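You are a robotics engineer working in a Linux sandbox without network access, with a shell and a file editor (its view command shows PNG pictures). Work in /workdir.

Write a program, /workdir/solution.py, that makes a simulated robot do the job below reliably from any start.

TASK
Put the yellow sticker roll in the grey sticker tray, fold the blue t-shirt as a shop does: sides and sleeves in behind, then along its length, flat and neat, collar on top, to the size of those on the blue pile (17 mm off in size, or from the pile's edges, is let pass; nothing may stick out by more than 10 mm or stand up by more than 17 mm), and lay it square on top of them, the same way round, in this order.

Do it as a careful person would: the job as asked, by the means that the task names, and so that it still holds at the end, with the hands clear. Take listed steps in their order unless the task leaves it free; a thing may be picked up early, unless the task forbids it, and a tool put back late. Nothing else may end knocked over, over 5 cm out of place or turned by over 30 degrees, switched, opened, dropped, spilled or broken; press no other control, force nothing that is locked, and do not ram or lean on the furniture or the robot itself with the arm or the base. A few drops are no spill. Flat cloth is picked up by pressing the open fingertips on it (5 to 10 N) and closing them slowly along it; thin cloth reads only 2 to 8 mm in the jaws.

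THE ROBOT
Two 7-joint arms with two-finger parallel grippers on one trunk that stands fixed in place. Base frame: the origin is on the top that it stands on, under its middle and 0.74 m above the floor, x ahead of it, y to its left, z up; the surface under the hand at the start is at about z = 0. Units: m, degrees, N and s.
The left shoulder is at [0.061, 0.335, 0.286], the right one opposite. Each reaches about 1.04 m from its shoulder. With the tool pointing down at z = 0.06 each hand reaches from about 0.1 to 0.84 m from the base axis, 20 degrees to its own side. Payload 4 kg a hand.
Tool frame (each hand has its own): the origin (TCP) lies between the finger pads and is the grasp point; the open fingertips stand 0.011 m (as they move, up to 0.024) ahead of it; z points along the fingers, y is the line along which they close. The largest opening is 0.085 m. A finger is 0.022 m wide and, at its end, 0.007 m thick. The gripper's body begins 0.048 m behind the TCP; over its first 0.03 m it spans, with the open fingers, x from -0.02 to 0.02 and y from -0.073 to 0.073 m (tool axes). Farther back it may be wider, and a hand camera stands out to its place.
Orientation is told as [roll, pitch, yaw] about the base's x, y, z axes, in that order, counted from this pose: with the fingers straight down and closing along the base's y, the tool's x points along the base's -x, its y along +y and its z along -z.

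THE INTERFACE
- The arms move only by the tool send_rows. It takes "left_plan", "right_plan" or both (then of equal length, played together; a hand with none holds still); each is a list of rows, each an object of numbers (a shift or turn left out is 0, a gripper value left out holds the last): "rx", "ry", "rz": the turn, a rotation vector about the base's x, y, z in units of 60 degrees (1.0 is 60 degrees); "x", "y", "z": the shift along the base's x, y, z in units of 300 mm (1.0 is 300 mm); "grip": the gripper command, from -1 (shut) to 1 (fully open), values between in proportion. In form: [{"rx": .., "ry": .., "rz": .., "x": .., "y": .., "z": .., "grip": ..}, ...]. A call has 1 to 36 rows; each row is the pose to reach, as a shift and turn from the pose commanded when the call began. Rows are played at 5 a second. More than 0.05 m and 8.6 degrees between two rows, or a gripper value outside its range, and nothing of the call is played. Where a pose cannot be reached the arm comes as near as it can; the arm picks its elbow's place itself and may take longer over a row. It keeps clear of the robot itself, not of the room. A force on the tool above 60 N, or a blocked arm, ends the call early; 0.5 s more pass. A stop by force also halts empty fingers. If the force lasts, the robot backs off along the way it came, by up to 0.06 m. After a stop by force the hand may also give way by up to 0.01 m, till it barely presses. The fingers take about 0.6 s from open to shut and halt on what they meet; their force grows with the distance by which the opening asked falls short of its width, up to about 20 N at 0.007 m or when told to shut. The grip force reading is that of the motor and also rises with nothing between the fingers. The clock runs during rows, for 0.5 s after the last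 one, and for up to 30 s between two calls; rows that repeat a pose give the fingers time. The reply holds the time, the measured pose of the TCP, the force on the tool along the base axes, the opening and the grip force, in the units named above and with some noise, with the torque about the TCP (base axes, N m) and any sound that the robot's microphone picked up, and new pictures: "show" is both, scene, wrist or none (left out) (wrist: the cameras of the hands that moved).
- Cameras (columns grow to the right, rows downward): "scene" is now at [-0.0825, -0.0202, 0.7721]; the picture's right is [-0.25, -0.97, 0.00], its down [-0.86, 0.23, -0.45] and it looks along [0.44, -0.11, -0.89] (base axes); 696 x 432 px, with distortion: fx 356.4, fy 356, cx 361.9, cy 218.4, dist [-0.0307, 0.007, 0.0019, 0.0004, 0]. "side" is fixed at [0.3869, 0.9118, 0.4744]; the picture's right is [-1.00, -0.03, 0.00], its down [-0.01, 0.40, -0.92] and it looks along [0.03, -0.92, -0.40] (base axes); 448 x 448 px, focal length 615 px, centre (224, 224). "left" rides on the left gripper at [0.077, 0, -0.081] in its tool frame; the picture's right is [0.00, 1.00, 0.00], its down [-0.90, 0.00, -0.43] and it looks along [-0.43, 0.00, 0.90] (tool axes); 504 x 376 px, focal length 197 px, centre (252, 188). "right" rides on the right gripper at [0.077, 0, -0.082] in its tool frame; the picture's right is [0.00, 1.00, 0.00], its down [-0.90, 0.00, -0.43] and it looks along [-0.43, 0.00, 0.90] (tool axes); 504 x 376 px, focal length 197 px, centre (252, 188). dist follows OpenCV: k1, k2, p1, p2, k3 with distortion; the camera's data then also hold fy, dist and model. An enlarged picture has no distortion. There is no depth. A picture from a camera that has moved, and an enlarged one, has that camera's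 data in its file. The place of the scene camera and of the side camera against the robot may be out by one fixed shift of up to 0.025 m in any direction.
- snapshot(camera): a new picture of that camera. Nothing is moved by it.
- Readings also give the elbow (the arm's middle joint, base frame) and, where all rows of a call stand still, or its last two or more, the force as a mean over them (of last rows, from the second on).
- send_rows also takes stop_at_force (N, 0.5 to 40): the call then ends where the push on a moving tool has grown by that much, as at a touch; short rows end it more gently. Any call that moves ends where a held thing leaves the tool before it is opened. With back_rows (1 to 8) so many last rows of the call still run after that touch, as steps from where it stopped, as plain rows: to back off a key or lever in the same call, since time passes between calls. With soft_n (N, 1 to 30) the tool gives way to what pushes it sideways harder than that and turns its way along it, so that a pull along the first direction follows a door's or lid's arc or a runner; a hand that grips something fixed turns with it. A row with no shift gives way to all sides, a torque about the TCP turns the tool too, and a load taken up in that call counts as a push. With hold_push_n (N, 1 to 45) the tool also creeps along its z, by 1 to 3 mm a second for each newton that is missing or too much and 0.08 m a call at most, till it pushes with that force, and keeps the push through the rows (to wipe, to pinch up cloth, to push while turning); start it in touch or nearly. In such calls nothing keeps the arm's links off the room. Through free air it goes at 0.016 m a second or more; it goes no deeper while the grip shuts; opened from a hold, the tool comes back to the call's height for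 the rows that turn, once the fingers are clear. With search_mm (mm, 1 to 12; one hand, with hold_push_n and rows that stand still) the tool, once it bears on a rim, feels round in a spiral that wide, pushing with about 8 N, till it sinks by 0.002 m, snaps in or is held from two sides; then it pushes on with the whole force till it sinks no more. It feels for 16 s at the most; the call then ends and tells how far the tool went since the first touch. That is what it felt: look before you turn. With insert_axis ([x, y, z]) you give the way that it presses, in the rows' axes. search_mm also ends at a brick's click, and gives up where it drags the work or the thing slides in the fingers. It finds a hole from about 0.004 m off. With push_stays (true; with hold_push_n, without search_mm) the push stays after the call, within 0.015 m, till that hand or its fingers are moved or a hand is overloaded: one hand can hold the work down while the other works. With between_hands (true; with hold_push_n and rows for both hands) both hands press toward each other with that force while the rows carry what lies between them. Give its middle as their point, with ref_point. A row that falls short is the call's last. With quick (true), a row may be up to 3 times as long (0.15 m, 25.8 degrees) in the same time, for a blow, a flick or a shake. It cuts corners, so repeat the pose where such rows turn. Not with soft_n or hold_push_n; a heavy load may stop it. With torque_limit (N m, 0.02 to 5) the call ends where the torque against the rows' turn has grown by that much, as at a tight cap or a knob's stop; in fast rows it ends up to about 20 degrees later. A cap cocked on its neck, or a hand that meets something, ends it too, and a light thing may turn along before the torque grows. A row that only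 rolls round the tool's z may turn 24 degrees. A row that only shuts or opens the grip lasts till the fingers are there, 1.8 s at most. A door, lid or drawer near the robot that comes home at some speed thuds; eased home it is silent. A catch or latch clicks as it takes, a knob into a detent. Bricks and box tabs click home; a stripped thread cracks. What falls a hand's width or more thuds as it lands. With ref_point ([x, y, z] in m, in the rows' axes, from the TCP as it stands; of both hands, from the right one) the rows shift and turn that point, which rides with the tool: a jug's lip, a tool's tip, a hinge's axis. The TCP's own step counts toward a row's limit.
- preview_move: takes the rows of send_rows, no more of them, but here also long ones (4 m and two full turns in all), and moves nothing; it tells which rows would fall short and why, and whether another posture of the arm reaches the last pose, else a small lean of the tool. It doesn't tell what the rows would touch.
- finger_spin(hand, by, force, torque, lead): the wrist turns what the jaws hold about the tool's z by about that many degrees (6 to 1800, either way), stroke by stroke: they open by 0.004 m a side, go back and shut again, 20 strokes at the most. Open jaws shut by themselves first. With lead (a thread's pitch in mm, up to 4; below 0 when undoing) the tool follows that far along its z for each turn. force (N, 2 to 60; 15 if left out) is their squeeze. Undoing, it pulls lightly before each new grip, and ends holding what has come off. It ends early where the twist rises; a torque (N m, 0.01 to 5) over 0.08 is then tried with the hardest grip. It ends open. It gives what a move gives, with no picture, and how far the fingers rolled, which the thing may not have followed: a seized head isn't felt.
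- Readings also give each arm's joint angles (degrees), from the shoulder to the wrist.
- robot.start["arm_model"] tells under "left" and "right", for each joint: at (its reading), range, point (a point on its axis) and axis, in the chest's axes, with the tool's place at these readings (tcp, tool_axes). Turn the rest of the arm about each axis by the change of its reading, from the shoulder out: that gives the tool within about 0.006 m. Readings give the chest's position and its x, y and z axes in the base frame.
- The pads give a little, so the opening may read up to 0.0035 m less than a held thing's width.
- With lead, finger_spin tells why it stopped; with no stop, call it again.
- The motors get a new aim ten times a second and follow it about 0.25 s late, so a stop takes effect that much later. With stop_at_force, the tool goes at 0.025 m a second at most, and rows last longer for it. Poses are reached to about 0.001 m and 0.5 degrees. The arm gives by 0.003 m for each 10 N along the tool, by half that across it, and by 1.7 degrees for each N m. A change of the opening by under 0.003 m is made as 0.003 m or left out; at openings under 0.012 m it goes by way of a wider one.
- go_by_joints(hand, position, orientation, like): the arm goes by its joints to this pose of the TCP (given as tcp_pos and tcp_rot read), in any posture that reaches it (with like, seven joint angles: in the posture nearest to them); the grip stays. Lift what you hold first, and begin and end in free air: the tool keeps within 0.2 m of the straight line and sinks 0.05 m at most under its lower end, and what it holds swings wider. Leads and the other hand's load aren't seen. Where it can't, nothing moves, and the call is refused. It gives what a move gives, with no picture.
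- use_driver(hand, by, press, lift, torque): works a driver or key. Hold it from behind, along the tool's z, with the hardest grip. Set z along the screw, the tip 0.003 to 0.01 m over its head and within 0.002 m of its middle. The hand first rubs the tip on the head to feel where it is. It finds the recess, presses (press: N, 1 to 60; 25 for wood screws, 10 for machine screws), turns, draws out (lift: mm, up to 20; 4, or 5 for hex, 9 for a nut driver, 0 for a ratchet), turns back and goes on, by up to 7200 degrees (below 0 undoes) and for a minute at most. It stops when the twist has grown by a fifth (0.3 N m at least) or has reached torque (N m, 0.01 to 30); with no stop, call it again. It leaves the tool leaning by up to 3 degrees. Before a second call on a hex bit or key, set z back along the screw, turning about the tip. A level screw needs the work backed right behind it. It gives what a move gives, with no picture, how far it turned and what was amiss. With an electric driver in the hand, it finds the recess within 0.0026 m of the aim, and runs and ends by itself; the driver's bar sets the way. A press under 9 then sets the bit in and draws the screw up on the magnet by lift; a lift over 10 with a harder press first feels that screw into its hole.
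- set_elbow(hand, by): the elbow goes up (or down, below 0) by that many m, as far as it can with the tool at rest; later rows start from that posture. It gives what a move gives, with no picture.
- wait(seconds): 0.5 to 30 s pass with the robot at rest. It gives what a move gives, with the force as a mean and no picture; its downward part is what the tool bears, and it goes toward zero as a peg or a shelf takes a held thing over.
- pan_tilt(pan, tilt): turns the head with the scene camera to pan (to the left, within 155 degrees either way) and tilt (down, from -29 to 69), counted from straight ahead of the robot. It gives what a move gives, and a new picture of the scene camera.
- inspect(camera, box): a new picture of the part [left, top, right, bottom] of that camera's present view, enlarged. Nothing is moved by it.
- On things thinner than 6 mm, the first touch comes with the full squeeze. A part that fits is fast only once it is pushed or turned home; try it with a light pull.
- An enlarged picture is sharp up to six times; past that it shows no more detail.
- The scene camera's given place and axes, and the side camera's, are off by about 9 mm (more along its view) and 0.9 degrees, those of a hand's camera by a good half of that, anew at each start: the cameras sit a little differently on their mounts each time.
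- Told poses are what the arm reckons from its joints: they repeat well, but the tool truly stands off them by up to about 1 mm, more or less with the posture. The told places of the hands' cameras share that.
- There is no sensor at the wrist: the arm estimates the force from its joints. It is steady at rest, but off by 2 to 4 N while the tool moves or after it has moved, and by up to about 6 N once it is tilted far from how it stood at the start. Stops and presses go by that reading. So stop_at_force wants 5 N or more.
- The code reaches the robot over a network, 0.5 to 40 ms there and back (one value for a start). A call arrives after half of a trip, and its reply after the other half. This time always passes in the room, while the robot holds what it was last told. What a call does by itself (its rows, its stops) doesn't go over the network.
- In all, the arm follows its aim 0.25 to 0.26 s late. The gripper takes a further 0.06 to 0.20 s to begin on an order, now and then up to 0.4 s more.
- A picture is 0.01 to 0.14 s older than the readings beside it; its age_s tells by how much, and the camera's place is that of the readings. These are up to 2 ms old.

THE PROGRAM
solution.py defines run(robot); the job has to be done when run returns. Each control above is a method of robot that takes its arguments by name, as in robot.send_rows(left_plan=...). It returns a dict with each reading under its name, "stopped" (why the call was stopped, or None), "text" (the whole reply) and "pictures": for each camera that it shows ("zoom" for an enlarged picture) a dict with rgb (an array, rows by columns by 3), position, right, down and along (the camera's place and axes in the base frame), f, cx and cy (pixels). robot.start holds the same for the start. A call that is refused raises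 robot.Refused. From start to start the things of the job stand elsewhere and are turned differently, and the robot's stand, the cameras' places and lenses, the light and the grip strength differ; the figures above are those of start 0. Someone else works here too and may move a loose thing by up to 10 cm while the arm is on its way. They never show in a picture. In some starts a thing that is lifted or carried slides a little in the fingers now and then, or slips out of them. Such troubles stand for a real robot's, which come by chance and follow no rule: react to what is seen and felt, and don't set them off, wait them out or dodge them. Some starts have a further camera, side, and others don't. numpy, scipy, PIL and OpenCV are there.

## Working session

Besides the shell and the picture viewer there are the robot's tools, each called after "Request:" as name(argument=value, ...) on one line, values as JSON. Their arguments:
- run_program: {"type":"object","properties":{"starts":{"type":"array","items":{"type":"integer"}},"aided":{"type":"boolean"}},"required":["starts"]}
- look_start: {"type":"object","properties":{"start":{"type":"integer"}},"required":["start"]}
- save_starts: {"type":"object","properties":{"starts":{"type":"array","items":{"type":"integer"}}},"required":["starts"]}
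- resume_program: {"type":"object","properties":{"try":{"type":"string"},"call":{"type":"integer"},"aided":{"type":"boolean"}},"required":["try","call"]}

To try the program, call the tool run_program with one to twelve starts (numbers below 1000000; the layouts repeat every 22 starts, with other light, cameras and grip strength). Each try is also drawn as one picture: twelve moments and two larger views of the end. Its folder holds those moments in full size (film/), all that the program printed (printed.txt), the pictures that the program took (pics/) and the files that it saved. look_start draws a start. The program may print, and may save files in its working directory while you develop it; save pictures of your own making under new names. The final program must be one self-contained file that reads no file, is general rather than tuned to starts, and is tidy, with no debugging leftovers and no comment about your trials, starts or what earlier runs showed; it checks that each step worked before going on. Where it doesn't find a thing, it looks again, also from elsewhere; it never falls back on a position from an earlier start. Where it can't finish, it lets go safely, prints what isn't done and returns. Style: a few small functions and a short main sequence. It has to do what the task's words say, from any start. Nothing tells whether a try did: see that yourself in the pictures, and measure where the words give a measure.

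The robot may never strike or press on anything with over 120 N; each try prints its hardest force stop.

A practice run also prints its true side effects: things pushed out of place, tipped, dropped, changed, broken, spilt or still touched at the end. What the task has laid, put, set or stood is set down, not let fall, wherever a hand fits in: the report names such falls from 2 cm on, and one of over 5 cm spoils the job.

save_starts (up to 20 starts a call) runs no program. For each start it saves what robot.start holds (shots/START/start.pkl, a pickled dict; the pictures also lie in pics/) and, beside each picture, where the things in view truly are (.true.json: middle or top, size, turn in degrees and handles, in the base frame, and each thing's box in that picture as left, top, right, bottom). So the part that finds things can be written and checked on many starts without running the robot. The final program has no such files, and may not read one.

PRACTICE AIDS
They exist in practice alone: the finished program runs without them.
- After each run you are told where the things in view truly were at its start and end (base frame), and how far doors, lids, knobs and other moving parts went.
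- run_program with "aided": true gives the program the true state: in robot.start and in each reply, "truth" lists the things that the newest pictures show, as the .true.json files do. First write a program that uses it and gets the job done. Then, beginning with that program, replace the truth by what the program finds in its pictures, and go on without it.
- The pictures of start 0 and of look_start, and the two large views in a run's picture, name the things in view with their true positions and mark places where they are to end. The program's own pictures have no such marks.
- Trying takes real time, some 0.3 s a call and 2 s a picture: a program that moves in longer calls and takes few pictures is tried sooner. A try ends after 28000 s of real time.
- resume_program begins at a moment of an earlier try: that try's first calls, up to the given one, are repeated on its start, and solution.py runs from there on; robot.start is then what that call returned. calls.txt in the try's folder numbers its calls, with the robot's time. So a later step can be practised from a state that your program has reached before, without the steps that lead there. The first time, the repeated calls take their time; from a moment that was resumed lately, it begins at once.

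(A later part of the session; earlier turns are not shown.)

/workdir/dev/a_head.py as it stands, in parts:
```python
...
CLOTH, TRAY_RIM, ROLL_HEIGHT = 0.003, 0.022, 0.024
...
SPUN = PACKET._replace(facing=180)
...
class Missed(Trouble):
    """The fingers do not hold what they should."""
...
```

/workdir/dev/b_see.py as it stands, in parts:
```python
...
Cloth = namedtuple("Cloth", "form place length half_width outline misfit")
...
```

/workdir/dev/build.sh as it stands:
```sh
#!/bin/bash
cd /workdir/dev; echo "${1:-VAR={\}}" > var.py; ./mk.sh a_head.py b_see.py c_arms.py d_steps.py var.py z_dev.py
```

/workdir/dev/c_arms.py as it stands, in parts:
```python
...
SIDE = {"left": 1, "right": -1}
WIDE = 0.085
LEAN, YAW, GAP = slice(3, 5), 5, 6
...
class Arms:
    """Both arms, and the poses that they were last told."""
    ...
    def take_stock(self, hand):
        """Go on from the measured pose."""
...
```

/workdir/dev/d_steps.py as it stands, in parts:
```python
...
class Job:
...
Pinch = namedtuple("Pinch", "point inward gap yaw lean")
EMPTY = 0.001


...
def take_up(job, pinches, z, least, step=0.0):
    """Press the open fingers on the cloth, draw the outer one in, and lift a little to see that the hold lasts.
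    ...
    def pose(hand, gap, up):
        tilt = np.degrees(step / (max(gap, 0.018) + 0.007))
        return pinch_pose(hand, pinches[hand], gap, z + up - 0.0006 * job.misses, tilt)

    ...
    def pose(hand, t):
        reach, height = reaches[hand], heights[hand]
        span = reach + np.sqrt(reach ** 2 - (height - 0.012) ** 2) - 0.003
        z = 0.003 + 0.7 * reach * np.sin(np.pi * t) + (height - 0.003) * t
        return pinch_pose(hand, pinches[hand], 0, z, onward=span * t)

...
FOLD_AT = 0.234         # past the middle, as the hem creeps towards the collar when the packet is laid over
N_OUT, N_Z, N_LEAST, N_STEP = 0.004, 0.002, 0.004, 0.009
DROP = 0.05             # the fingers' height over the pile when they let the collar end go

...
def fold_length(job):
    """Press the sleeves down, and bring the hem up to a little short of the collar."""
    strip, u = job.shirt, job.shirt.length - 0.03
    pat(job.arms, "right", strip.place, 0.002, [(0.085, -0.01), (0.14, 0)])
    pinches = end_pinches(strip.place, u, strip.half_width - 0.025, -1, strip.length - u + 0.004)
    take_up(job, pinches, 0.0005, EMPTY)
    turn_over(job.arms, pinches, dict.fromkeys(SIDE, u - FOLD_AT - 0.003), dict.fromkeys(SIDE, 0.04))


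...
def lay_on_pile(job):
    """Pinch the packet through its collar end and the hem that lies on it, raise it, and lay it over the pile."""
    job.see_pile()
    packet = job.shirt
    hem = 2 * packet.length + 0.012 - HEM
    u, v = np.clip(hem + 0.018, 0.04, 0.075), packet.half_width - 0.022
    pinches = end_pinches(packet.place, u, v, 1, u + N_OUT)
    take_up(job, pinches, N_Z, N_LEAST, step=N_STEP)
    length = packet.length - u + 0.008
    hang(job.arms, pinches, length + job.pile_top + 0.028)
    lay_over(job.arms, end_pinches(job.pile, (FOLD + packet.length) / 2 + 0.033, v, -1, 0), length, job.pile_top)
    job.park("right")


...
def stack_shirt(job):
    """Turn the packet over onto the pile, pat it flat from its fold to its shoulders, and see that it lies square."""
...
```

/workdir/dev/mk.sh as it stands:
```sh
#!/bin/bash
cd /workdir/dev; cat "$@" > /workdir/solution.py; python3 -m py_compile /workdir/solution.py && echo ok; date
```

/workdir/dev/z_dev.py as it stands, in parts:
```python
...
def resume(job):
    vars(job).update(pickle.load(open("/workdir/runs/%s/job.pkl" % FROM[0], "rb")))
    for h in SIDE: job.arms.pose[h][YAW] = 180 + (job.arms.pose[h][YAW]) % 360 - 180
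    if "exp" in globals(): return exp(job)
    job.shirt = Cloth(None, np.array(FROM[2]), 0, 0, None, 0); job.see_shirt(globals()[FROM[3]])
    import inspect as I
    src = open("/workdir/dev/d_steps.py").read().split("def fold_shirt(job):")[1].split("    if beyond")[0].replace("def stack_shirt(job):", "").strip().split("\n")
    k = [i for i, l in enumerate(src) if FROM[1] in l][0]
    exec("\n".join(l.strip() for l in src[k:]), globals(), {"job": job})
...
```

```bash
cd /workdir; cat dev/a_head.py dev/b_see.py
```

```text
"""Put the sticker roll in its tray, fold the t-shirt, and lay it on the pile.

The shirt lies face down, collar towards the robot.  Both hands fold its sides in and bring the hem up to the
collar.  One hand spins that packet half round on the table.  Both then take it by the collar end, where nothing
can fall open, and lay it over onto the pile, so that it ends face up with the collar towards the robot.

A place on a level is (x, y, angle).  A shirt's own axes are u, from the neck to the hem, and v, to the left of u.
"""
from collections import namedtuple
from contextlib import suppress

import cv2
import numpy as np
from scipy.optimize import least_squares
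from scipy.spatial.transform import Rotation


def joined(left, right=None):
    """An outline from its two halves, each given as a left half; one will do where they are alike."""
    return np.vstack([left, np.array(right or left)[::-1] * (1, -1)])


HEM, HALF_WIDTH = 0.435, 0.166          # the open shirt: from neck to hem, from middle to side seam
FOLD, CREASE = 0.213, 0.0945            # a shirt of the pile: from neck to fold, from middle to side
COLLAR_TIPS = 0.015                     # they stand out beyond the neck
CLOTH, TRAY_RIM, ROLL_HEIGHT = 0.003, 0.022, 0.024
LET_PASS = 0.017

SHOULDER = [(0.0, 0.009), (-0.003, 0.028), (-0.008, 0.043), (-COLLAR_TIPS, 0.053), (-0.003, 0.068), (0.007, CREASE)]
SLEEVE = [(0.032, 0.156), (0.052, 0.194), (0.094, 0.263), (0.185, 0.206), (0.169, HALF_WIDTH)]
OPEN_SIDE, FOLDED_SIDE = SHOULDER + SLEEVE + [(HEM, HALF_WIDTH)], SHOULDER + [(HEM, CREASE)]
PILE = joined([(0.002, 0.009), (-0.001, 0.028), (-0.009, 0.049), (0.002, 0.063), (0.013, 0.087), (0.098, 0.088),
               (0.193, 0.082), (0.204, 0.074), (0.208, 0.01)])
TRAY = joined([(-0.065, 0.05), (0.065, 0.05)])

# The forms that the shirt goes through: its outline, its rough angle, and whether its size is to be measured.
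Form = namedtuple("Form", "shape facing measured")
OPEN = Form(joined(OPEN_SIDE), 0, False)
HALF_FOLDED = Form(joined(FOLDED_SIDE, OPEN_SIDE), 0, False)
STRIP = Form(joined(FOLDED_SIDE), 0, True)
PACKET = Form(joined(SHOULDER + [(0.23, CREASE)]), 0, True)
SPUN = PACKET._replace(facing=180)


class Trouble(Exception):
    """A step did not go as it should."""


class Missed(Trouble):
    """The fingers do not hold what they should."""


def to_base(place, points):
    c, s = np.cos(place[2]), np.sin(place[2])
    return np.asarray(points) @ [[c, s], [-s, c]] + place[:2]


def to_own(place, points):
    c, s = np.cos(place[2]), np.sin(place[2])
    return (np.asarray(points) - place[:2]) @ [[c, -s], [s, c]]


def outside(shape, points):
    """How far each point lies outside the outline (below 0 within it)."""
    sides = np.roll(shape, -1, axis=0) - shape
    rel = np.reshape(points, (-1, 1, 2)) - shape
    along = np.clip((rel * sides).sum(2) / (sides ** 2).sum(1), 0, 1)
    distance = np.linalg.norm(rel - along[..., None] * sides, axis=2).min(1)
    spans = (rel[..., 1] < 0) != (rel[..., 1] < sides[:, 1])
    crosses = spans & (rel[..., 0] < sides[:, 0] * rel[..., 1] / (sides[:, 1] + 1e-12))
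    return np.where(crosses.sum(1) % 2, -distance, distance)


# ---------------------------------------------------------------- seeing

CELL = 0.003
MAP_CORNER = np.array([-0.1, -0.7])
MAP_CELLS = MAP_CORNER + CELL * np.mgrid[:330, :430].transpose(1, 2, 0)
Cloth = namedtuple("Cloth", "form place length half_width outline misfit")


class View:
    """A picture from a hand's camera; `error` is the shift and turn by which that camera sits off its told place."""

    def __init__(self, picture, error=np.zeros(6)):
        self.picture = picture
        self.centre = np.array([picture["cx"], picture["cy"]]) - 0.5
        self.correct(error)
        rgb = np.log(cv2.GaussianBlur(picture["rgb"].astype(np.float32), (0, 0), 0.6) + 4)
        red = rgb[..., 0]
        table = np.median(rgb[(red >= np.percentile(red, 70)) & (red <= np.percentile(red, 95))], axis=0)
        rgb -= table
        self.light, self.blue = rgb[..., 1], rgb[..., 2] - rgb[..., 0]
        self.yellow = rgb[..., 1] - rgb[..., 2]

    def correct(self, error):
        axes = np.array([self.picture[name] for name in ("right", "down", "along")]).T
        self.place = self.picture["position"] + axes @ error[:3]
        self.axes = axes @ Rotation.from_rotvec(error[3:]).as_matrix()

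    def to_level(self, pixels, z):
        flat = (np.reshape(pixels, (-1, 2)) - self.centre) / self.picture["f"]
        rays = np.c_[flat, np.ones(len(flat))] @ self.axes.T
        return self.place[:2] + rays[:, :2] * (z - self.place[2]) / np.minimum(rays[:, 2:], -1e-3)

    def to_pixels(self, points, z):
        rays = (np.concatenate([points, np.full_like(points[..., :1], z)], axis=-1) - self.place) @ self.axes
        return self.centre + self.picture["f"] * rays[..., :2] / np.maximum(rays[..., 2:], 1e-3)

    def sample(self, image, points, z):
        """The image's values at a 2-d array of points on a level; 0 where they are out of view."""
        return cv2.remap(np.float32(image), np.float32(self.to_pixels(points, z)), None, cv2.INTER_LINEAR)

    def cloth_map(self, z, without):
        """Where on the map there is blue cloth, but for what lies within the outline `without`."""
        cloth = self.sample(self.blue > 0.5, MAP_CELLS, z)
        if without is not None:
            cv2.fillPoly(cloth, [np.int32((without - MAP_CORNER) / CELL)[:, ::-1]], 0)
        return cloth

    def cloth_edge(self, place, shape, z):
        """The pixels round the patch of blue cloth that covers most of the shape at this place."""
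        mask = cv2.resize(self.blue, None, fx=3, fy=3, interpolation=cv2.INTER_LINEAR) > 0.42
        _, patches = cv2.connectedComponents(mask.astype(np.uint8))
        corners = np.round(self.to_pixels(to_base(place, shape), z) * 3 + 1).clip(-9999, 9999).astype(np.int32)
        covered = patches[cv2.fillPoly(np.zeros(mask.shape, np.uint8), [corners], 1) > 0]
        if not covered.any():
            return np.zeros((0, 2))
        patch = (patches == np.bincount(covered[covered > 0]).argmax()).astype(np.uint8)
        edge = (cv2.findContours(patch, cv2.RETR_EXTERNAL, cv2.CHAIN_APPROX_NONE)[0][0][::6, 0] - 1) / 3
        return edge[((edge > 1) & (edge < np.array(self.blue.shape[::-1]) - 2)).all(1)]


def best_match(evidence, shape, angles, rim):
    """The place on the map where the evidence is highest within the shape and lowest just round it, and its score."""
    middle = (shape.min(0) + shape.max(0)) / 2
    half = int((np.linalg.norm(shape - middle, axis=1).max() + rim) / CELL) + 1
    padded = cv2.copyMakeBorder(evidence, half, half, half, half, cv2.BORDER_CONSTANT, value=0)
    disc = cv2.getStructuringElement(cv2.MORPH_ELLIPSE, (2 * int(rim / CELL) + 1,) * 2)
    best = (-np.inf, None)
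    for angle in np.radians(angles):
        corners = (to_base([0, 0, angle], shape - middle) / CELL + half)[:, ::-1]
        within = cv2.fillPoly(np.zeros((2 * half + 1,) * 2, np.float32), [np.int32(corners * 16)], 1, shift=4)
        around = cv2.dilate(within, disc) - within
        scores = cv2.matchTemplate(padded, within / within.sum() - around / around.sum(), cv2.TM_CCORR)
        _, score, _, (column, row) = cv2.minMaxLoc(scores)
        if score > best[0]:
            best = (score, np.array([*to_base([*MAP_CELLS[row, column], angle], -middle), angle]))
    return best


def fit(misfit, guess):
    return least_squares(misfit, guess, loss="cauchy", f_scale=0.002, x_scale=0.01, max_nfev=40).x


def find_shirt(view, form, pile_outline=None):
    """The shirt in this form, or None."""
    z = 2 * CLOTH if form.measured else CLOTH
    score, place = best_match(view.cloth_map(z, pile_outline), form.shape, form.facing + np.arange(-40, 41, 4), 0.03)
    outline = view.to_level(view.cloth_edge(place, form.shape, z), z)
    if score < 0.55 or len(outline) < 50:
        return None
    size = form.shape.max(0)

    def misfit(x):
        return outside(form.shape * (1 + form.measured * x[3:] / size), to_own(x[:3], outline))

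    x = fit(misfit, [*place, 0, 0])
    return Cloth(form, x[:3], *(size + x[3:]), outline, abs(misfit(x))) if abs(x[3:]).max() < 0.04 else None


def calibrate(views, shirt):
    """The errors of the hands' cameras under which all their views of the open shirt agree."""
    edges = [(hand, view, view.cloth_edge(shirt, OPEN.shape, CLOTH)[::2]) for hand, view in views]

    def misfit(x):
        parts = [x[3:] * 0.3]
        for hand, view, edge in edges:
            view.correct(x[3:9] if hand == "left" else x[9:])
            parts.append(outside(OPEN.shape, to_own(x[:3], view.to_level(edge, CLOTH))))
        return np.concatenate(parts)

    x = least_squares(misfit, np.r_[shirt, np.zeros(12)], loss="soft_l1", f_scale=0.003, x_scale=0.01, max_nfev=15).x
    x = fit(misfit, x)
    return {"left": x[3:9], "right": x[9:]}, x[:3], np.median(abs(misfit(x)))


def find_pile(view, shirt_outline):
    """The place of the pile's top shirt and its height, which its apparent size tells; None if there is none."""
    score, place = best_match(view.cloth_map(0.04, shirt_outline), PILE, np.arange(-40, 41, 4), 0.03)
    edge = view.cloth_edge(place, PILE, 0.04)
    if score < 0.7 or len(edge) < 50:
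        return None
    x = fit(lambda x: outside(PILE, to_own(x[:3], view.to_level(edge, x[3] - 0.002))), [*place, 0.04])
    return x[:3], x[3]


def overhang(view, pile, top):
    """How far the cloth on the pile stands out beyond its collar end, its far end, its right and its left."""
    edge = to_own(pile, view.to_level(view.cloth_edge(pile, PILE, top), top + 0.01))
    if len(edge) < 50:
        return None
    (near, right), (far, left) = edge.min(0), edge.max(0)
    return np.array([-near - COLLAR_TIPS, far - FOLD, -right - CREASE, left - CREASE])


def find_tray(view):
    """The tray's place, or None."""
    blue = cv2.GaussianBlur(view.blue, (0, 0), 1.5)
    grey = np.clip(blue / 0.1, 0, 1) * (blue < 0.26) * np.clip(-view.light / 0.25, 0, 1) * (view.light > -1.3)
    evidence = view.sample(np.maximum(grey, view.yellow > 0.45), MAP_CELLS, 0.7 * TRAY_RIM)
    score, place = best_match(evidence, TRAY, np.arange(0, 180, 6), 0.015)
    return place if score > 0.45 else None


def find_roll(view, pile, pile_top):
    """The middle of the roll, be it on the pile or down on the table; None if there is none."""
    _, patches, stats, _ = cv2.connectedComponentsWithStats(np.uint8((view.yellow > 0.6) & (view.light > -1.2)))
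    for patch in 1 + np.argsort(-stats[1:, cv2.CC_STAT_AREA])[:3]:
        hull = cv2.convexHull(np.argwhere(patches == patch)[:, ::-1].astype(np.int32))[:, 0]
        for base in (pile_top, 0):
            z = base + ROLL_HEIGHT / 2
            middle, size, _ = cv2.minAreaRect(view.to_level(hull, z).astype(np.float32))
            if not base or outside(PILE, to_own(pile, middle))[0] < 0.005:
                break
        if 0.03 < min(size) < 0.065 and max(size) < 0.13:
            return np.array([*middle, z])
    return None


def find_far_edge(view, shirt):
    """The x at which the table ends beyond the hem: where the picture darkens most sharply."""
    xs = to_base(shirt, (HEM, 0))[0] + np.arange(0.0, 0.16, 0.002)
    grid = np.stack(np.meshgrid(xs, shirt[1] + np.arange(-0.1, 0.15, 0.005), indexing="ij"), axis=-1)
    light = view.sample(view.light, grid, 0)
    clear = cv2.dilate(view.sample(view.blue, grid, 0), np.ones((5, 1))) < 0.3
    drop = (light[:-2] - light[2:]) * clear[1:-1]
    return xs[1 + int(np.median(drop.argmax(0)))]
```

```bash
cd /workdir; python3 - <<'E'
p='dev/d_steps.py'; s=open(p).read()
s=s.replace("N_OUT, N_Z, N_LEAST, N_STEP = 0.004, 0.002, 0.004, 0.009\n","")
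s=s.replace("u + N_OUT)","u + 0.004)").replace("take_up(job, pinches, N_Z, N_LEAST, step=N_STEP)","take_up(job, pinches, 0.002, ALL_LAYERS, step=3 * CLOTH)")
s=s.replace("EMPTY = 0.001\n","EMPTY, ALL_LAYERS = 0.001, 0.004        # the least opening with any cloth in the jaws, and with the whole packet\n")
s=s.replace("/ 2 + 0.033, v","/ 2 + 0.032, v")
open(p,'w').write(s)
E
grep -n 'N_\(OUT\|Z\|LEAST\|STEP\)\|ALL_LAYERS\|0.032, v' dev/d_steps.py
cat > dev/x2.txt <<'E'
VAR={}
import glob as _g
def exp(job):
    k = max(int(d.split("/")[-1][:3]) for d in _g.glob("/workdir/runs/*_start*") if _g.glob(d + "/film.png")) + 1 - FIRST
    job.shirt = Cloth(SPUN, *job.spun); del job.spun
    job.arms.pose["left"][YAW] = 270; job.arms.pose["right"][YAW] = 90
    for h in SIDE: job.arms.pose[h][GAP] = WIDE; job.arms.take_stock(h)
    n = [0]; old = Arms.check_hold
    def check(self, hands, least):
        n[0] += 1
        if n[0] == EXP[k]: raise Missed("forced")
        old(self, hands, least)
    Arms.check_hold = check
    globals()["spin"] = lambda job: None; adv = advance
    globals()["advance"] = lambda job, step, result=None: None if result is SPUN else adv(job, step, result)
    stack_shirt(job)
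E
cat dev/rejob.py | head -40; ls runs/027_start14
```

```text
130:EMPTY, ALL_LAYERS = 0.001, 0.004        # the least opening with any cloth in the jaws, and with the whole packet
290:    take_up(job, pinches, 0.002, ALL_LAYERS, step=3 * CLOTH)
293:    lay_over(job.arms, end_pinches(job.pile, (FOLD + packet.length) / 2 + 0.032, v, -1, 0), length, job.pile_top)
#!/usr/bin/env python3
# rebuild job.pkl of unaided tries from their pictures
import sys,glob,json,pickle,cv2,numpy as np
G={}; exec(open('/workdir/dev/a_head.py').read()+open('/workdir/dev/b_see.py').read(),G); globals().update(G)
def pic(f):
    c=json.load(open(f[:-4]+'.json')); c={k:np.array(v) if isinstance(v,list) else v for k,v in c.items()}; c['rgb']=cv2.imread(f)[...,::-1]; return c
def one(d):
    Lf,Rf=sorted(glob.glob(d+'/pics/*_left.png')),sorted(glob.glob(d+'/pics/*_right.png'))
    sh=find_shirt(View(pic(Rf[1])),OPEN)
    err,place,mis=calibrate([('left',View(pic(Lf[1]))),('right',View(pic(Rf[2]))),('left',View(pic(Lf[2]))),('right',View(pic(Rf[3]))),('left',View(pic(Lf[3])))],sh.place)
    pile,top=find_pile(View(pic(Lf[4]),err['left']),sh.outline)
    sp=find_shirt(View(pic(Rf[-1]),err['right']),SPUN,to_base(pile,PILE))
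    pile,top=find_pile(View(pic(Lf[-2]),err['left']),sp.outline)
    o=overhang(View(pic(Lf[-1]),err['left']),pile,top)
    pickle.dump(dict(error=err,pile=pile,pile_top=top,far_edge=0.65,misses=0,spun=tuple(sp[1:])),open(d+'/job.pkl','wb'))
    return ' '.join(map(str,(d.split('start')[-1],'misfit %.4f'%mis,'pile mid',np.round(to_base(pile,(0.0995,0)),3),round(np.degrees(pile[2]),1),round(top,3),'L %.4f hw %.4f'%(sp.length,sp.half_width),'over',np.round(o*1000).astype(int))))
from multiprocessing import Pool
for l in Pool(4).map(one,sorted(glob.glob(f'/workdir/runs/{sys.argv[1]}_start*'),key=lambda d:int(d.split('start')[-1]))): print(l)
calls.txt
film
film.png
job.pkl
pics
printed.txt
solution.py
```

```bash
cd /workdir; dev/build.sh "$(cat dev/x2.txt)
FROM=('027_start14',); FIRST=35; EXP=[1,2]"; ls -d runs/03*
```

```text
ok
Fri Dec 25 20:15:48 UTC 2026
runs/030_start14
runs/031_start14
runs/032_start14
runs/033_start14
runs/034_start122
runs/034_start123
runs/034_start124
runs/034_start125
runs/034_start126
runs/034_start127
runs/034_start128
runs/034_start129
runs/034_start130
runs/034_start131
runs/034_start132
runs/034_start133
```

Request:
resume_program(try="runs/027_start14", call=68, aided=true)

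```text
start 14: the program ran to its end; ended at 255 s after 48 calls; force stops 0; side effects: none; picture: runs/035_start14/film.png
truly, at the start (base frame, m): yellow sticker roll middle [0.532, 0.209, 0.054], turned 98.0 degrees; day tray top [0.187, 0.202, 0.004], turned 88.0 degrees; blue t-shirt middle [0.383, -0.181, 0.002], its own corners (two of the hem, then the upper outer ends) [[0.615, -0.015, 0.002], [0.614, -0.348, 0.002], [0.267, -0.433, 0.003], [0.269, 0.072, 0.003]], the middle of its top edge [0.18, -0.18, 0.002], 100% lying open; folded blue t-shirt middle [0.507, 0.2, 0.031], turned 100.0 degrees; folded blue t-shirt middle [0.505, 0.202, 0.01], turned 97.0 degrees; grey sticker tray middle [0.187, 0.202, 0.011], turned 88.0 degrees; pliers middle [0.27, 0.538, 0.068], turned 170.0 degrees
truly, at the end (base frame, m): yellow sticker roll middle [0.184, 0.204, 0.016], turned 64.0 degrees; day tray top [0.187, 0.202, 0.004], turned 88.0 degrees; blue t-shirt middle [0.507, 0.2, 0.052], its own corners (two of the hem, then the upper outer ends) [[0.414, 0.147, 0.05], [0.41, 0.209, 0.052], [0.481, 0.143, 0.052], [0.477, 0.249, 0.056]], the middle of its top edge [0.401, 0.188, 0.048], 27% lying open; folded blue t-shirt middle [0.507, 0.2, 0.031], turned 100.0 degrees; folded blue t-shirt middle [0.505, 0.202, 0.01], turned 97.0 degrees
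The t-shirt: forced; trying again.
```

Request:
resume_program(try="runs/027_start14", call=68, aided=true)

```text
start 14: the program ran to its end; ended at 255 s after 49 calls; force stops 0; side effects: none; picture: runs/036_start14/film.png
truly, at the start (base frame, m): yellow sticker roll middle [0.532, 0.209, 0.054], turned 98.0 degrees; day tray top [0.187, 0.202, 0.004], turned 88.0 degrees; blue t-shirt middle [0.383, -0.181, 0.002], its own corners (two of the hem, then the upper outer ends) [[0.615, -0.015, 0.002], [0.614, -0.348, 0.002], [0.267, -0.433, 0.003], [0.269, 0.072, 0.003]], the middle of its top edge [0.18, -0.18, 0.002], 100% lying open; folded blue t-shirt middle [0.507, 0.2, 0.031], turned 100.0 degrees; folded blue t-shirt middle [0.505, 0.202, 0.01], turned 97.0 degrees; grey sticker tray middle [0.187, 0.202, 0.011], turned 88.0 degrees; pliers middle [0.27, 0.538, 0.068], turned 170.0 degrees
truly, at the end (base frame, m): yellow sticker roll middle [0.184, 0.204, 0.016], turned 64.0 degrees; day tray top [0.187, 0.202, 0.004], turned 88.0 degrees; blue t-shirt middle [0.51, 0.199, 0.052], its own corners (two of the hem, then the upper outer ends) [[0.415, 0.148, 0.051], [0.412, 0.212, 0.054], [0.483, 0.145, 0.051], [0.482, 0.248, 0.057]], the middle of its top edge [0.403, 0.189, 0.048], 27% lying open; folded blue t-shirt middle [0.507, 0.2, 0.031], turned 100.0 degrees; folded blue t-shirt middle [0.505, 0.202, 0.01], turned 97.0 degrees
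The t-shirt: forced; trying again.
```

```bash
cd /workdir; python3 dev/sm.py 035; python3 dev/sm.py 036; grep -h 'SEEN\|TRUTH' runs/035_start14/log.txt runs/036_start14/log.txt | cut -c1-170; python3 dev/ortho.py 035 14; cp pics/o.png pics/o1.png;  python3 dev/ortho.py 036 14; python3 -c "
import cv2,numpy as np
a=cv2.imread('pics/o1.png')[:,:420]; b=cv2.imread('pics/o.png')[:,:420]; cv2.imwrite('pics/o2.png',np.hstack([a,b]))"
```

```text
14  top 75>70 neck [-7,7] near [[-7,-90],[4,98]] far [[196,-91],[193,92]] hem [-1,6] | pileerr [2,3] -0.5 over [5,-9,3,3] | spun 174.5 [0.2218, 0.0896, 0.0052] elb (-0.311, 21)
      The t-shirt: forced; trying again.
14  top 78>71 neck [-5,7] near [[-6,-88],[3,91]] far [[194,-95],[198,89]] hem [0,8] | pileerr [2,3] -0.5 over [6,-10,3,-3] | spun 175.4 [0.2232, 0.0894, 0.0047] elb (-0.312, 22)
      The t-shirt: forced; trying again.
  SEEN SPUN [493,-92] 174.5 [0.2218, 0.0896, 0.0052]
  TRUTH top 0.04 neck [497,-88,2] corners [[277,-163,21],[484,-173,12],[495,-1,10],[295,18,11]] hem [[459,-115,15],[469,-64,11]]
  TRUTH top 0.075 neck [401,187,48] corners [[395,275,67],[418,93,43],[617,126,46],[582,307,46]] hem [[416,147,51],[410,210,51]]
  TRUTH top 0.07 neck [401,188,48] corners [[396,280,56],[418,93,42],[618,127,46],[583,307,45]] hem [[414,147,50],[410,209,52]]
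  SEEN SPUN [496,-93] 175.4 [0.2232, 0.0894, 0.0047]
  TRUTH top 0.039 neck [502,-89,2] corners [[280,-166,20],[489,-174,10],[496,0,8],[295,15,11]] hem [[461,-116,16],[470,-64,10]]
  TRUTH top 0.078 neck [403,191,48] corners [[392,268,44],[417,96,48],[615,122,45],[588,305,47]] hem [[415,149,52],[412,214,55]]
  TRUTH top 0.071 neck [403,189,48] corners [[396,273,51],[418,95,44],[617,123,46],[588,305,45]] hem [[415,148,51],[412,212,54]]
```

View /workdir/pics/o2.png

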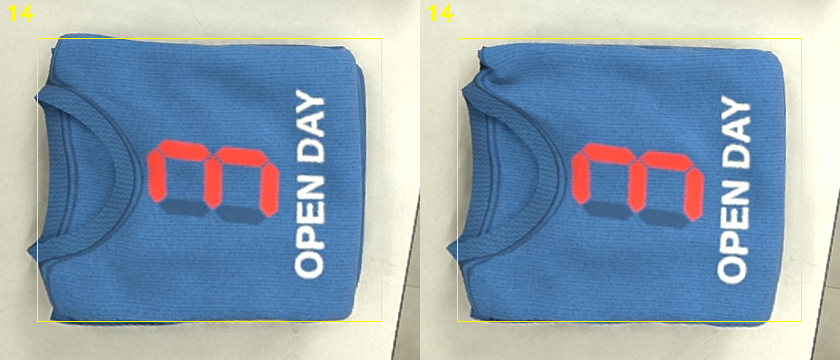

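```bash
cd /workdir; dev/mk.sh a_head.py b_see.py c_arms.py d_steps.py; awk 'length>120' solution.py; cp solution.py dev/final_v2.py; md5sum solution.py; python3 dev/fake.py 0 2>&1 | tail -3; python3 -m pyflakes solution.py 2>&1 | head; grep -n 'open(\|truth\|pickle' solution.py; wc solution.py; diff dev/final_v1.py dev/final_v2.py
```

```text
ok
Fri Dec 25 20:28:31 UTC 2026
f513c837f5e2e9fbc059d83b36d9be25  solution.py
dry run 0 calls 103 time 201
python3.13: No module named pyflakes
  734  4371 35189 solution.py
496c496
< EMPTY = 0.001
---
> EMPTY, ALL_LAYERS = 0.001, 0.004        # the least opening with any cloth in the jaws, and with the whole packet
656c656
<     take_up(job, pinches, 0.0025, 0.003, step=0.005)
---
>     take_up(job, pinches, 0.002, ALL_LAYERS, step=3 * CLOTH)
659c659
<     lay_over(job.arms, end_pinches(job.pile, (FOLD + packet.length) / 2 + 0.033, v, -1, 0), length, job.pile_top)
---
>     lay_over(job.arms, end_pinches(job.pile, (FOLD + packet.length) / 2 + 0.032, v, -1, 0), length, job.pile_top)
```

Request:
run_program(starts=[200,201,202,203,204,205,206,207,208,209,210])

```text
start 200: the program ran to its end; ended at 231 s after 104 calls; force stops 0; side effects: none; picture: runs/037_start200/film.png
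truly, at the start (base frame, m): yellow sticker roll middle [0.531, 0.292, 0.054], turned 93.0 degrees; day tray top [0.185, 0.23, 0.004], turned 97.0 degrees; blue t-shirt middle [0.363, -0.133, 0.002], its own corners (two of the hem, then the upper outer ends) [[0.591, 0.038, 0.002], [0.598, -0.295, 0.002], [0.253, -0.388, 0.003], [0.243, 0.117, 0.003]], the middle of its top edge [0.16, -0.137, 0.002], 100% lying open; folded blue t-shirt middle [0.505, 0.285, 0.031], turned 94.0 degrees; folded blue t-shirt middle [0.503, 0.292, 0.01], turned 91.0 degrees; pliers middle [0.27, 0.588, 0.068], turned 170.0 degrees; grey sticker tray middle [0.185, 0.23, 0.011], turned 97.0 degrees
truly, at the end (base frame, m): yellow sticker roll middle [0.184, 0.229, 0.016], turned 57.0 degrees; day tray top [0.185, 0.23, 0.004], turned 97.0 degrees; blue t-shirt middle [0.518, 0.282, 0.053], its own corners (two of the hem, then the upper outer ends) [[0.434, 0.255, 0.054], [0.434, 0.307, 0.051], [0.481, 0.22, 0.051], [0.488, 0.333, 0.055]], the middle of its top edge [0.409, 0.277, 0.043], 26% lying open; folded blue t-shirt middle [0.505, 0.285, 0.031], turned 94.0 degrees; folded blue t-shirt middle [0.503, 0.292, 0.01], turned 91.0 degrees

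start 201: the program ran to its end; ended at 234 s after 103 calls; force stops 0; side effects: none; picture: runs/037_start201/film.png
truly, at the start (base frame, m): yellow sticker roll middle [0.532, 0.219, 0.054], turned 94.0 degrees; day tray top [0.222, 0.251, 0.004], turned 120.0 degrees; blue t-shirt middle [0.362, -0.177, 0.002], its own corners (two of the hem, then the upper outer ends) [[0.601, -0.021, 0.002], [0.585, -0.354, 0.002], [0.235, -0.423, 0.003], [0.259, 0.081, 0.003]], the middle of its top edge [0.159, -0.167, 0.002], 100% lying open; folded blue t-shirt middle [0.506, 0.212, 0.031], turned 95.0 degrees; folded blue t-shirt middle [0.504, 0.217, 0.01], turned 93.0 degrees; pliers middle [0.27, 0.538, 0.068], turned 170.0 degrees; grey sticker tray middle [0.222, 0.251, 0.011], turned 120.0 degrees
truly, at the end (base frame, m): yellow sticker roll middle [0.22, 0.253, 0.016], turned 81.0 degrees; day tray top [0.222, 0.251, 0.004], turned 120.0 degrees; blue t-shirt middle [0.518, 0.214, 0.052], its own corners (two of the hem, then the upper outer ends) [[0.428, 0.185, 0.053], [0.424, 0.241, 0.051], [0.488, 0.168, 0.053], [0.491, 0.258, 0.056]], the middle of its top edge [0.408, 0.199, 0.044], 27% lying open; folded blue t-shirt middle [0.506, 0.212, 0.031], turned 95.0 degrees; folded blue t-shirt middle [0.504, 0.217, 0.01], turned 93.0 degrees; grey sticker tray middle [0.222, 0.251, 0.011], turned 120.0 degrees

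start 202: the program ran to its end; ended at 235 s after 104 calls; force stops 0; side effects: none; picture: runs/037_start202/film.png
truly, at the start (base frame, m): yellow sticker roll middle [0.495, 0.292, 0.054], turned 88.0 degrees; day tray top [0.207, 0.333, 0.004], turned 68.0 degrees; blue t-shirt middle [0.342, -0.145, 0.002], its own corners (two of the hem, then the upper outer ends) [[0.573, 0.022, 0.002], [0.574, -0.311, 0.002], [0.228, -0.397, 0.003], [0.227, 0.107, 0.003]], the middle of its top edge [0.139, -0.145, 0.002], 100% lying open; folded blue t-shirt middle [0.469, 0.288, 0.031], turned 89.0 degrees; folded blue t-shirt middle [0.47, 0.298, 0.01], turned 87.0 degrees; grey sticker tray middle [0.207, 0.333, 0.011], turned 68.0 degrees; pliers middle [0.22, 0.588, 0.068], turned 170.0 degrees
truly, at the end (base frame, m): yellow sticker roll middle [0.206, 0.335, 0.016], turned 93.0 degrees; day tray top [0.207, 0.333, 0.004], turned 68.0 degrees; blue t-shirt middle [0.478, 0.287, 0.052], its own corners (two of the hem, then the upper outer ends) [[0.375, 0.254, 0.052], [0.384, 0.331, 0.051], [0.439, 0.247, 0.051], [0.461, 0.324, 0.057]], the middle of its top edge [0.367, 0.291, 0.046], 28% lying open; folded blue t-shirt middle [0.469, 0.289, 0.031], turned 89.0 degrees; folded blue t-shirt middle [0.47, 0.298, 0.01], turned 87.0 degrees; grey sticker tray middle [0.207, 0.333, 0.011], turned 68.0 degrees

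start 203: the program ran to its end; ended at 237 s after 103 calls; force stops 0; side effects: none; picture: runs/037_start203/film.png
truly, at the start (base frame, m): yellow sticker roll middle [0.531, 0.257, 0.054], turned 87.0 degrees; day tray top [0.271, 0.249, 0.004], turned 77.0 degrees; blue t-shirt middle [0.377, -0.14, 0.002], its own corners (two of the hem, then the upper outer ends) [[0.623, 0.004, 0.002], [0.592, -0.328, 0.002], [0.239, -0.381, 0.003], [0.286, 0.121, 0.003]], the middle of its top edge [0.175, -0.122, 0.002], 100% lying open; folded blue t-shirt middle [0.504, 0.253, 0.031], turned 88.0 degrees; folded blue t-shirt middle [0.506, 0.264, 0.01], turned 86.0 degrees; grey sticker tray middle [0.271, 0.249, 0.011], turned 77.0 degrees; pliers middle [0.27, 0.588, 0.068], turned 170.0 degrees
truly, at the end (base frame, m): yellow sticker roll middle [0.273, 0.247, 0.016], turned 74.0 degrees; day tray top [0.271, 0.249, 0.004], turned 77.0 degrees; blue t-shirt middle [0.511, 0.255, 0.052], its own corners (two of the hem, then the upper outer ends) [[0.414, 0.231, 0.055], [0.416, 0.295, 0.051], [0.476, 0.213, 0.052], [0.488, 0.302, 0.055]], the middle of its top edge [0.4, 0.249, 0.045], 28% lying open; folded blue t-shirt middle [0.504, 0.253, 0.031], turned 88.0 degrees; folded blue t-shirt middle [0.506, 0.264, 0.01], turned 86.0 degrees; grey sticker tray middle [0.271, 0.249, 0.011], turned 77.0 degrees

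start 204: the program ran to its end; ended at 233 s after 104 calls; force stops 0; side effects: none; picture: runs/037_start204/film.png
truly, at the start (base frame, m): yellow sticker roll middle [0.493, 0.213, 0.054], turned 91.0 degrees; day tray top [0.238, 0.244, 0.004], turned 76.0 degrees; blue t-shirt middle [0.313, -0.141, 0.002], its own corners (two of the hem, then the upper outer ends) [[0.528, 0.046, 0.002], [0.559, -0.285, 0.002], [0.221, -0.402, 0.003], [0.176, 0.1, 0.003]], the middle of its top edge [0.111, -0.159, 0.002], 100% lying open; folded blue t-shirt middle [0.467, 0.208, 0.031], turned 92.0 degrees; folded blue t-shirt middle [0.468, 0.216, 0.01], turned 89.0 degrees; grey sticker tray middle [0.238, 0.244, 0.011], turned 76.0 degrees
truly, at the end (base frame, m): yellow sticker roll middle [0.236, 0.247, 0.016], turned 79.0 degrees; day tray top [0.238, 0.244, 0.004], turned 76.0 degrees; blue t-shirt middle [0.481, 0.208, 0.052], its own corners (two of the hem, then the upper outer ends) [[0.382, 0.177, 0.05], [0.397, 0.231, 0.054], [0.446, 0.153, 0.051], [0.45, 0.252, 0.056]], the middle of its top edge [0.374, 0.207, 0.044], 28% lying open; folded blue t-shirt middle [0.467, 0.208, 0.031], turned 92.0 degrees; folded blue t-shirt middle [0.468, 0.216, 0.01], turned 89.0 degrees; grey sticker tray middle [0.238, 0.244, 0.011], turned 76.0 degrees

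start 205: the program ran to its end; ended at 240 s after 104 calls; force stops 0; side effects: none; picture: runs/037_start205/film.png
truly, at the start (base frame, m): yellow sticker roll middle [0.52, 0.193, 0.054], turned 79.0 degrees; day tray top [0.176, 0.225, 0.004], turned 82.0 degrees; blue t-shirt middle [0.38, -0.191, 0.002], its own corners (two of the hem, then the upper outer ends) [[0.629, -0.051, 0.002], [0.592, -0.382, 0.002], [0.238, -0.429, 0.003], [0.294, 0.072, 0.003]], the middle of its top edge [0.178, -0.169, 0.002], 100% lying open; folded blue t-shirt middle [0.493, 0.193, 0.031], turned 80.0 degrees; folded blue t-shirt middle [0.496, 0.205, 0.01], turned 77.0 degrees; pliers middle [0.27, 0.538, 0.068], turned 170.0 degrees; grey sticker tray middle [0.176, 0.225, 0.011], turned 82.0 degrees
truly, at the end (base frame, m): yellow sticker roll middle [0.173, 0.225, 0.016], turned 52.0 degrees; day tray top [0.176, 0.225, 0.004], turned 82.0 degrees; blue t-shirt middle [0.507, 0.192, 0.052], its own corners (two of the hem, then the upper outer ends) [[0.407, 0.185, 0.054], [0.429, 0.244, 0.051], [0.464, 0.154, 0.052], [0.49, 0.242, 0.055]], the middle of its top edge [0.397, 0.206, 0.046], 28% lying open; folded blue t-shirt middle [0.493, 0.193, 0.031], turned 80.0 degrees; folded blue t-shirt middle [0.496, 0.205, 0.01], turned 77.0 degrees

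start 206: the program ran to its end; ended at 235 s after 103 calls; force stops 0; side effects: none; picture: runs/037_start206/film.png
truly, at the start (base frame, m): yellow sticker roll middle [0.523, 0.24, 0.054], turned 93.0 degrees; day tray top [0.195, 0.248, 0.004], turned 87.0 degrees; blue t-shirt middle [0.389, -0.192, 0.002], its own corners (two of the hem, then the upper outer ends) [[0.631, -0.042, 0.002], [0.609, -0.374, 0.002], [0.257, -0.436, 0.003], [0.291, 0.067, 0.003]], the middle of its top edge [0.187, -0.179, 0.002], 100% lying open; folded blue t-shirt middle [0.497, 0.234, 0.031], turned 94.0 degrees; folded blue t-shirt middle [0.496, 0.24, 0.01], turned 91.0 degrees; pliers middle [0.27, 0.538, 0.068], turned 170.0 degrees; grey sticker tray middle [0.195, 0.248, 0.011], turned 87.0 degrees
truly, at the end (base frame, m): yellow sticker roll middle [0.195, 0.248, 0.016], turned 72.0 degrees; day tray top [0.195, 0.248, 0.004], turned 87.0 degrees; blue t-shirt middle [0.509, 0.237, 0.052], its own corners (two of the hem, then the upper outer ends) [[0.424, 0.197, 0.053], [0.42, 0.265, 0.05], [0.477, 0.19, 0.054], [0.474, 0.285, 0.057]], the middle of its top edge [0.397, 0.224, 0.043], 28% lying open; folded blue t-shirt middle [0.497, 0.233, 0.031], turned 94.0 degrees; folded blue t-shirt middle [0.496, 0.24, 0.01], turned 91.0 degrees

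start 207: the program ran to its end; ended at 234 s after 103 calls; force stops 0; side effects: none; picture: runs/037_start207/film.png
truly, at the start (base frame, m): yellow sticker roll middle [0.529, 0.233, 0.054], turned 97.0 degrees; day tray top [0.268, 0.228, 0.004], turned 106.0 degrees; blue t-shirt middle [0.369, -0.179, 0.002], its own corners (two of the hem, then the upper outer ends) [[0.591, 0.0, 0.002], [0.609, -0.333, 0.002], [0.268, -0.437, 0.003], [0.241, 0.067, 0.003]], the middle of its top edge [0.166, -0.19, 0.002], 100% lying open; folded blue t-shirt middle [0.504, 0.225, 0.031], turned 99.0 degrees; folded blue t-shirt middle [0.502, 0.228, 0.01], turned 96.0 degrees; grey sticker tray middle [0.268, 0.228, 0.011], turned 106.0 degrees; pliers middle [0.27, 0.538, 0.068], turned 170.0 degrees
truly, at the end (base frame, m): yellow sticker roll middle [0.267, 0.225, 0.016], turned 81.0 degrees; day tray top [0.268, 0.227, 0.004], turned 106.0 degrees; blue t-shirt middle [0.513, 0.226, 0.052], its own corners (two of the hem, then the upper outer ends) [[0.422, 0.176, 0.052], [0.417, 0.247, 0.05], [0.477, 0.176, 0.052], [0.48, 0.272, 0.056]], the middle of its top edge [0.404, 0.206, 0.044], 28% lying open; folded blue t-shirt middle [0.504, 0.225, 0.031], turned 99.0 degrees; folded blue t-shirt middle [0.502, 0.228, 0.01], turned 96.0 degrees; grey sticker tray middle [0.268, 0.227, 0.011], turned 106.0 degrees

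start 208: the program ran to its end; ended at 233 s after 103 calls; force stops 0; side effects: none; picture: runs/037_start208/film.png
truly, at the start (base frame, m): yellow sticker roll middle [0.542, 0.221, 0.054], turned 88.0 degrees; day tray top [0.245, 0.208, 0.004], turned 88.0 degrees; blue t-shirt middle [0.331, -0.171, 0.002], its own corners (two of the hem, then the upper outer ends) [[0.559, 0.0, 0.002], [0.566, -0.332, 0.002], [0.222, -0.426, 0.003], [0.211, 0.079, 0.003]], the middle of its top edge [0.128, -0.175, 0.002], 100% lying open; folded blue t-shirt middle [0.516, 0.217, 0.031], turned 90.0 degrees; folded blue t-shirt middle [0.517, 0.226, 0.01], turned 87.0 degrees; grey sticker tray middle [0.245, 0.208, 0.011], turned 88.0 degrees; pliers middle [0.27, 0.538, 0.068], turned 170.0 degrees
truly, at the end (base frame, m): yellow sticker roll middle [0.247, 0.207, 0.016], turned 68.0 degrees; day tray top [0.245, 0.208, 0.004], turned 88.0 degrees; blue t-shirt middle [0.529, 0.211, 0.052], its own corners (two of the hem, then the upper outer ends) [[0.433, 0.188, 0.053], [0.444, 0.236, 0.051], [0.496, 0.162, 0.052], [0.507, 0.26, 0.054]], the middle of its top edge [0.421, 0.211, 0.044], 27% lying open; folded blue t-shirt middle [0.516, 0.217, 0.031], turned 90.0 degrees; folded blue t-shirt middle [0.517, 0.226, 0.01], turned 87.0 degrees; grey sticker tray middle [0.245, 0.208, 0.011], turned 88.0 degrees

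start 209: the program ran to its end; ended at 241 s after 104 calls; force stops 0; side effects: none; picture: runs/037_start209/film.png
truly, at the start (base frame, m): yellow sticker roll middle [0.522, 0.201, 0.054], turned 97.0 degrees; day tray top [0.216, 0.253, 0.004], turned 69.0 degrees; blue t-shirt middle [0.406, -0.174, 0.002], its own corners (two of the hem, then the upper outer ends) [[0.636, -0.006, 0.002], [0.639, -0.339, 0.002], [0.293, -0.427, 0.003], [0.289, 0.078, 0.003]], the middle of its top edge [0.203, -0.175, 0.002], 100% lying open; folded blue t-shirt middle [0.497, 0.193, 0.031], turned 98.0 degrees; folded blue t-shirt middle [0.495, 0.196, 0.01], turned 95.0 degrees; grey sticker tray middle [0.216, 0.253, 0.011], turned 69.0 degrees; pliers middle [0.27, 0.538, 0.068], turned 170.0 degrees
truly, at the end (base frame, m): yellow sticker roll middle [0.215, 0.255, 0.016], turned 85.0 degrees; day tray top [0.216, 0.253, 0.004], turned 69.0 degrees; blue t-shirt middle [0.506, 0.191, 0.052], its own corners (two of the hem, then the upper outer ends) [[0.417, 0.144, 0.051], [0.408, 0.201, 0.055], [0.48, 0.136, 0.051], [0.479, 0.235, 0.055]], the middle of its top edge [0.398, 0.179, 0.045], 28% lying open; folded blue t-shirt middle [0.497, 0.193, 0.031], turned 98.0 degrees; folded blue t-shirt middle [0.495, 0.196, 0.01], turned 95.0 degrees; grey sticker tray middle [0.216, 0.253, 0.011], turned 69.0 degrees

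start 210: the program ran to its end; ended at 233 s after 103 calls; force stops 0; side effects: none; picture: runs/037_start210/film.png
truly, at the start (base frame, m): yellow sticker roll middle [0.466, 0.26, 0.054], turned 88.0 degrees; day tray top [0.164, 0.213, 0.004], turned 92.0 degrees; blue t-shirt middle [0.371, -0.131, 0.002], its own corners (two of the hem, then the upper outer ends) [[0.598, 0.041, 0.002], [0.607, -0.291, 0.002], [0.263, -0.386, 0.003], [0.249, 0.118, 0.003]], the middle of its top edge [0.168, -0.136, 0.002], 100% lying open; folded blue t-shirt middle [0.44, 0.256, 0.031], turned 89.0 degrees; folded blue t-shirt middle [0.441, 0.266, 0.01], turned 87.0 degrees; pliers middle [0.22, 0.588, 0.068], turned 170.0 degrees; grey sticker tray middle [0.164, 0.213, 0.011], turned 92.0 degrees
truly, at the end (base frame, m): yellow sticker roll middle [0.161, 0.212, 0.016], turned 49.0 degrees; day tray top [0.164, 0.213, 0.004], turned 92.0 degrees; blue t-shirt middle [0.457, 0.257, 0.052], its own corners (two of the hem, then the upper outer ends) [[0.354, 0.224, 0.051], [0.372, 0.296, 0.052], [0.419, 0.219, 0.051], [0.445, 0.292, 0.057]], the middle of its top edge [0.346, 0.256, 0.043], 28% lying open; folded blue t-shirt middle [0.44, 0.256, 0.031], turned 89.0 degrees; folded blue t-shirt middle [0.441, 0.266, 0.01], turned 87.0 degrees; grey sticker tray middle [0.164, 0.213, 0.011], turned 92.0 degrees
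```

```bash
cd /workdir; cat runs/037_start*/printed.txt; python3 dev/rejob.py 037; python3 dev/ortho.py 037 200 201 202 203 204 205 206 207 208 209 210; grep -h -i 'stopped\|left the tool' runs/037_start*/calls.txt | cut -c1-160 | head
```

```text
200 misfit 0.0006 pile mid [0.505 0.288] 3.9 0.043 L 0.2324 hw 0.0902 over [-8  2  5 -5]
201 misfit 0.0005 pile mid [0.506 0.214] 5.6 0.043 L 0.2313 hw 0.0941 over [-6  0  4  2]
202 misfit 0.0005 pile mid [0.469 0.29 ] -0.7 0.044 L 0.2298 hw 0.0963 over [ 3 -1  7  8]
203 misfit 0.0004 pile mid [0.506 0.255] -1.8 0.044 L 0.2314 hw 0.0932 over [ 3 -4  4  0]
204 misfit 0.0006 pile mid [0.468 0.211] 1.8 0.041 L 0.2286 hw 0.0929 over [-5  3  3  0]
205 misfit 0.0006 pile mid [0.493 0.195] -9.6 0.041 L 0.2326 hw 0.0941 over [-7  3  3  0]
206 misfit 0.0005 pile mid [0.498 0.236] 3.9 0.042 L 0.2336 hw 0.0940 over [-1  2  4  3]
207 misfit 0.0004 pile mid [0.505 0.227] 8.7 0.044 L 0.2311 hw 0.0940 over [ 0 -2  4  3]
208 misfit 0.0005 pile mid [0.517 0.219] 0.0 0.044 L 0.2311 hw 0.0919 over [-4  2  8 -3]
209 misfit 0.0006 pile mid [0.498 0.196] 7.9 0.043 L 0.2286 hw 0.0925 over [-4 -3  6 -4]
210 misfit 0.0005 pile mid [0.44  0.259] -0.2 0.042 L 0.2314 hw 0.0962 over [-6  6  4  1]
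```

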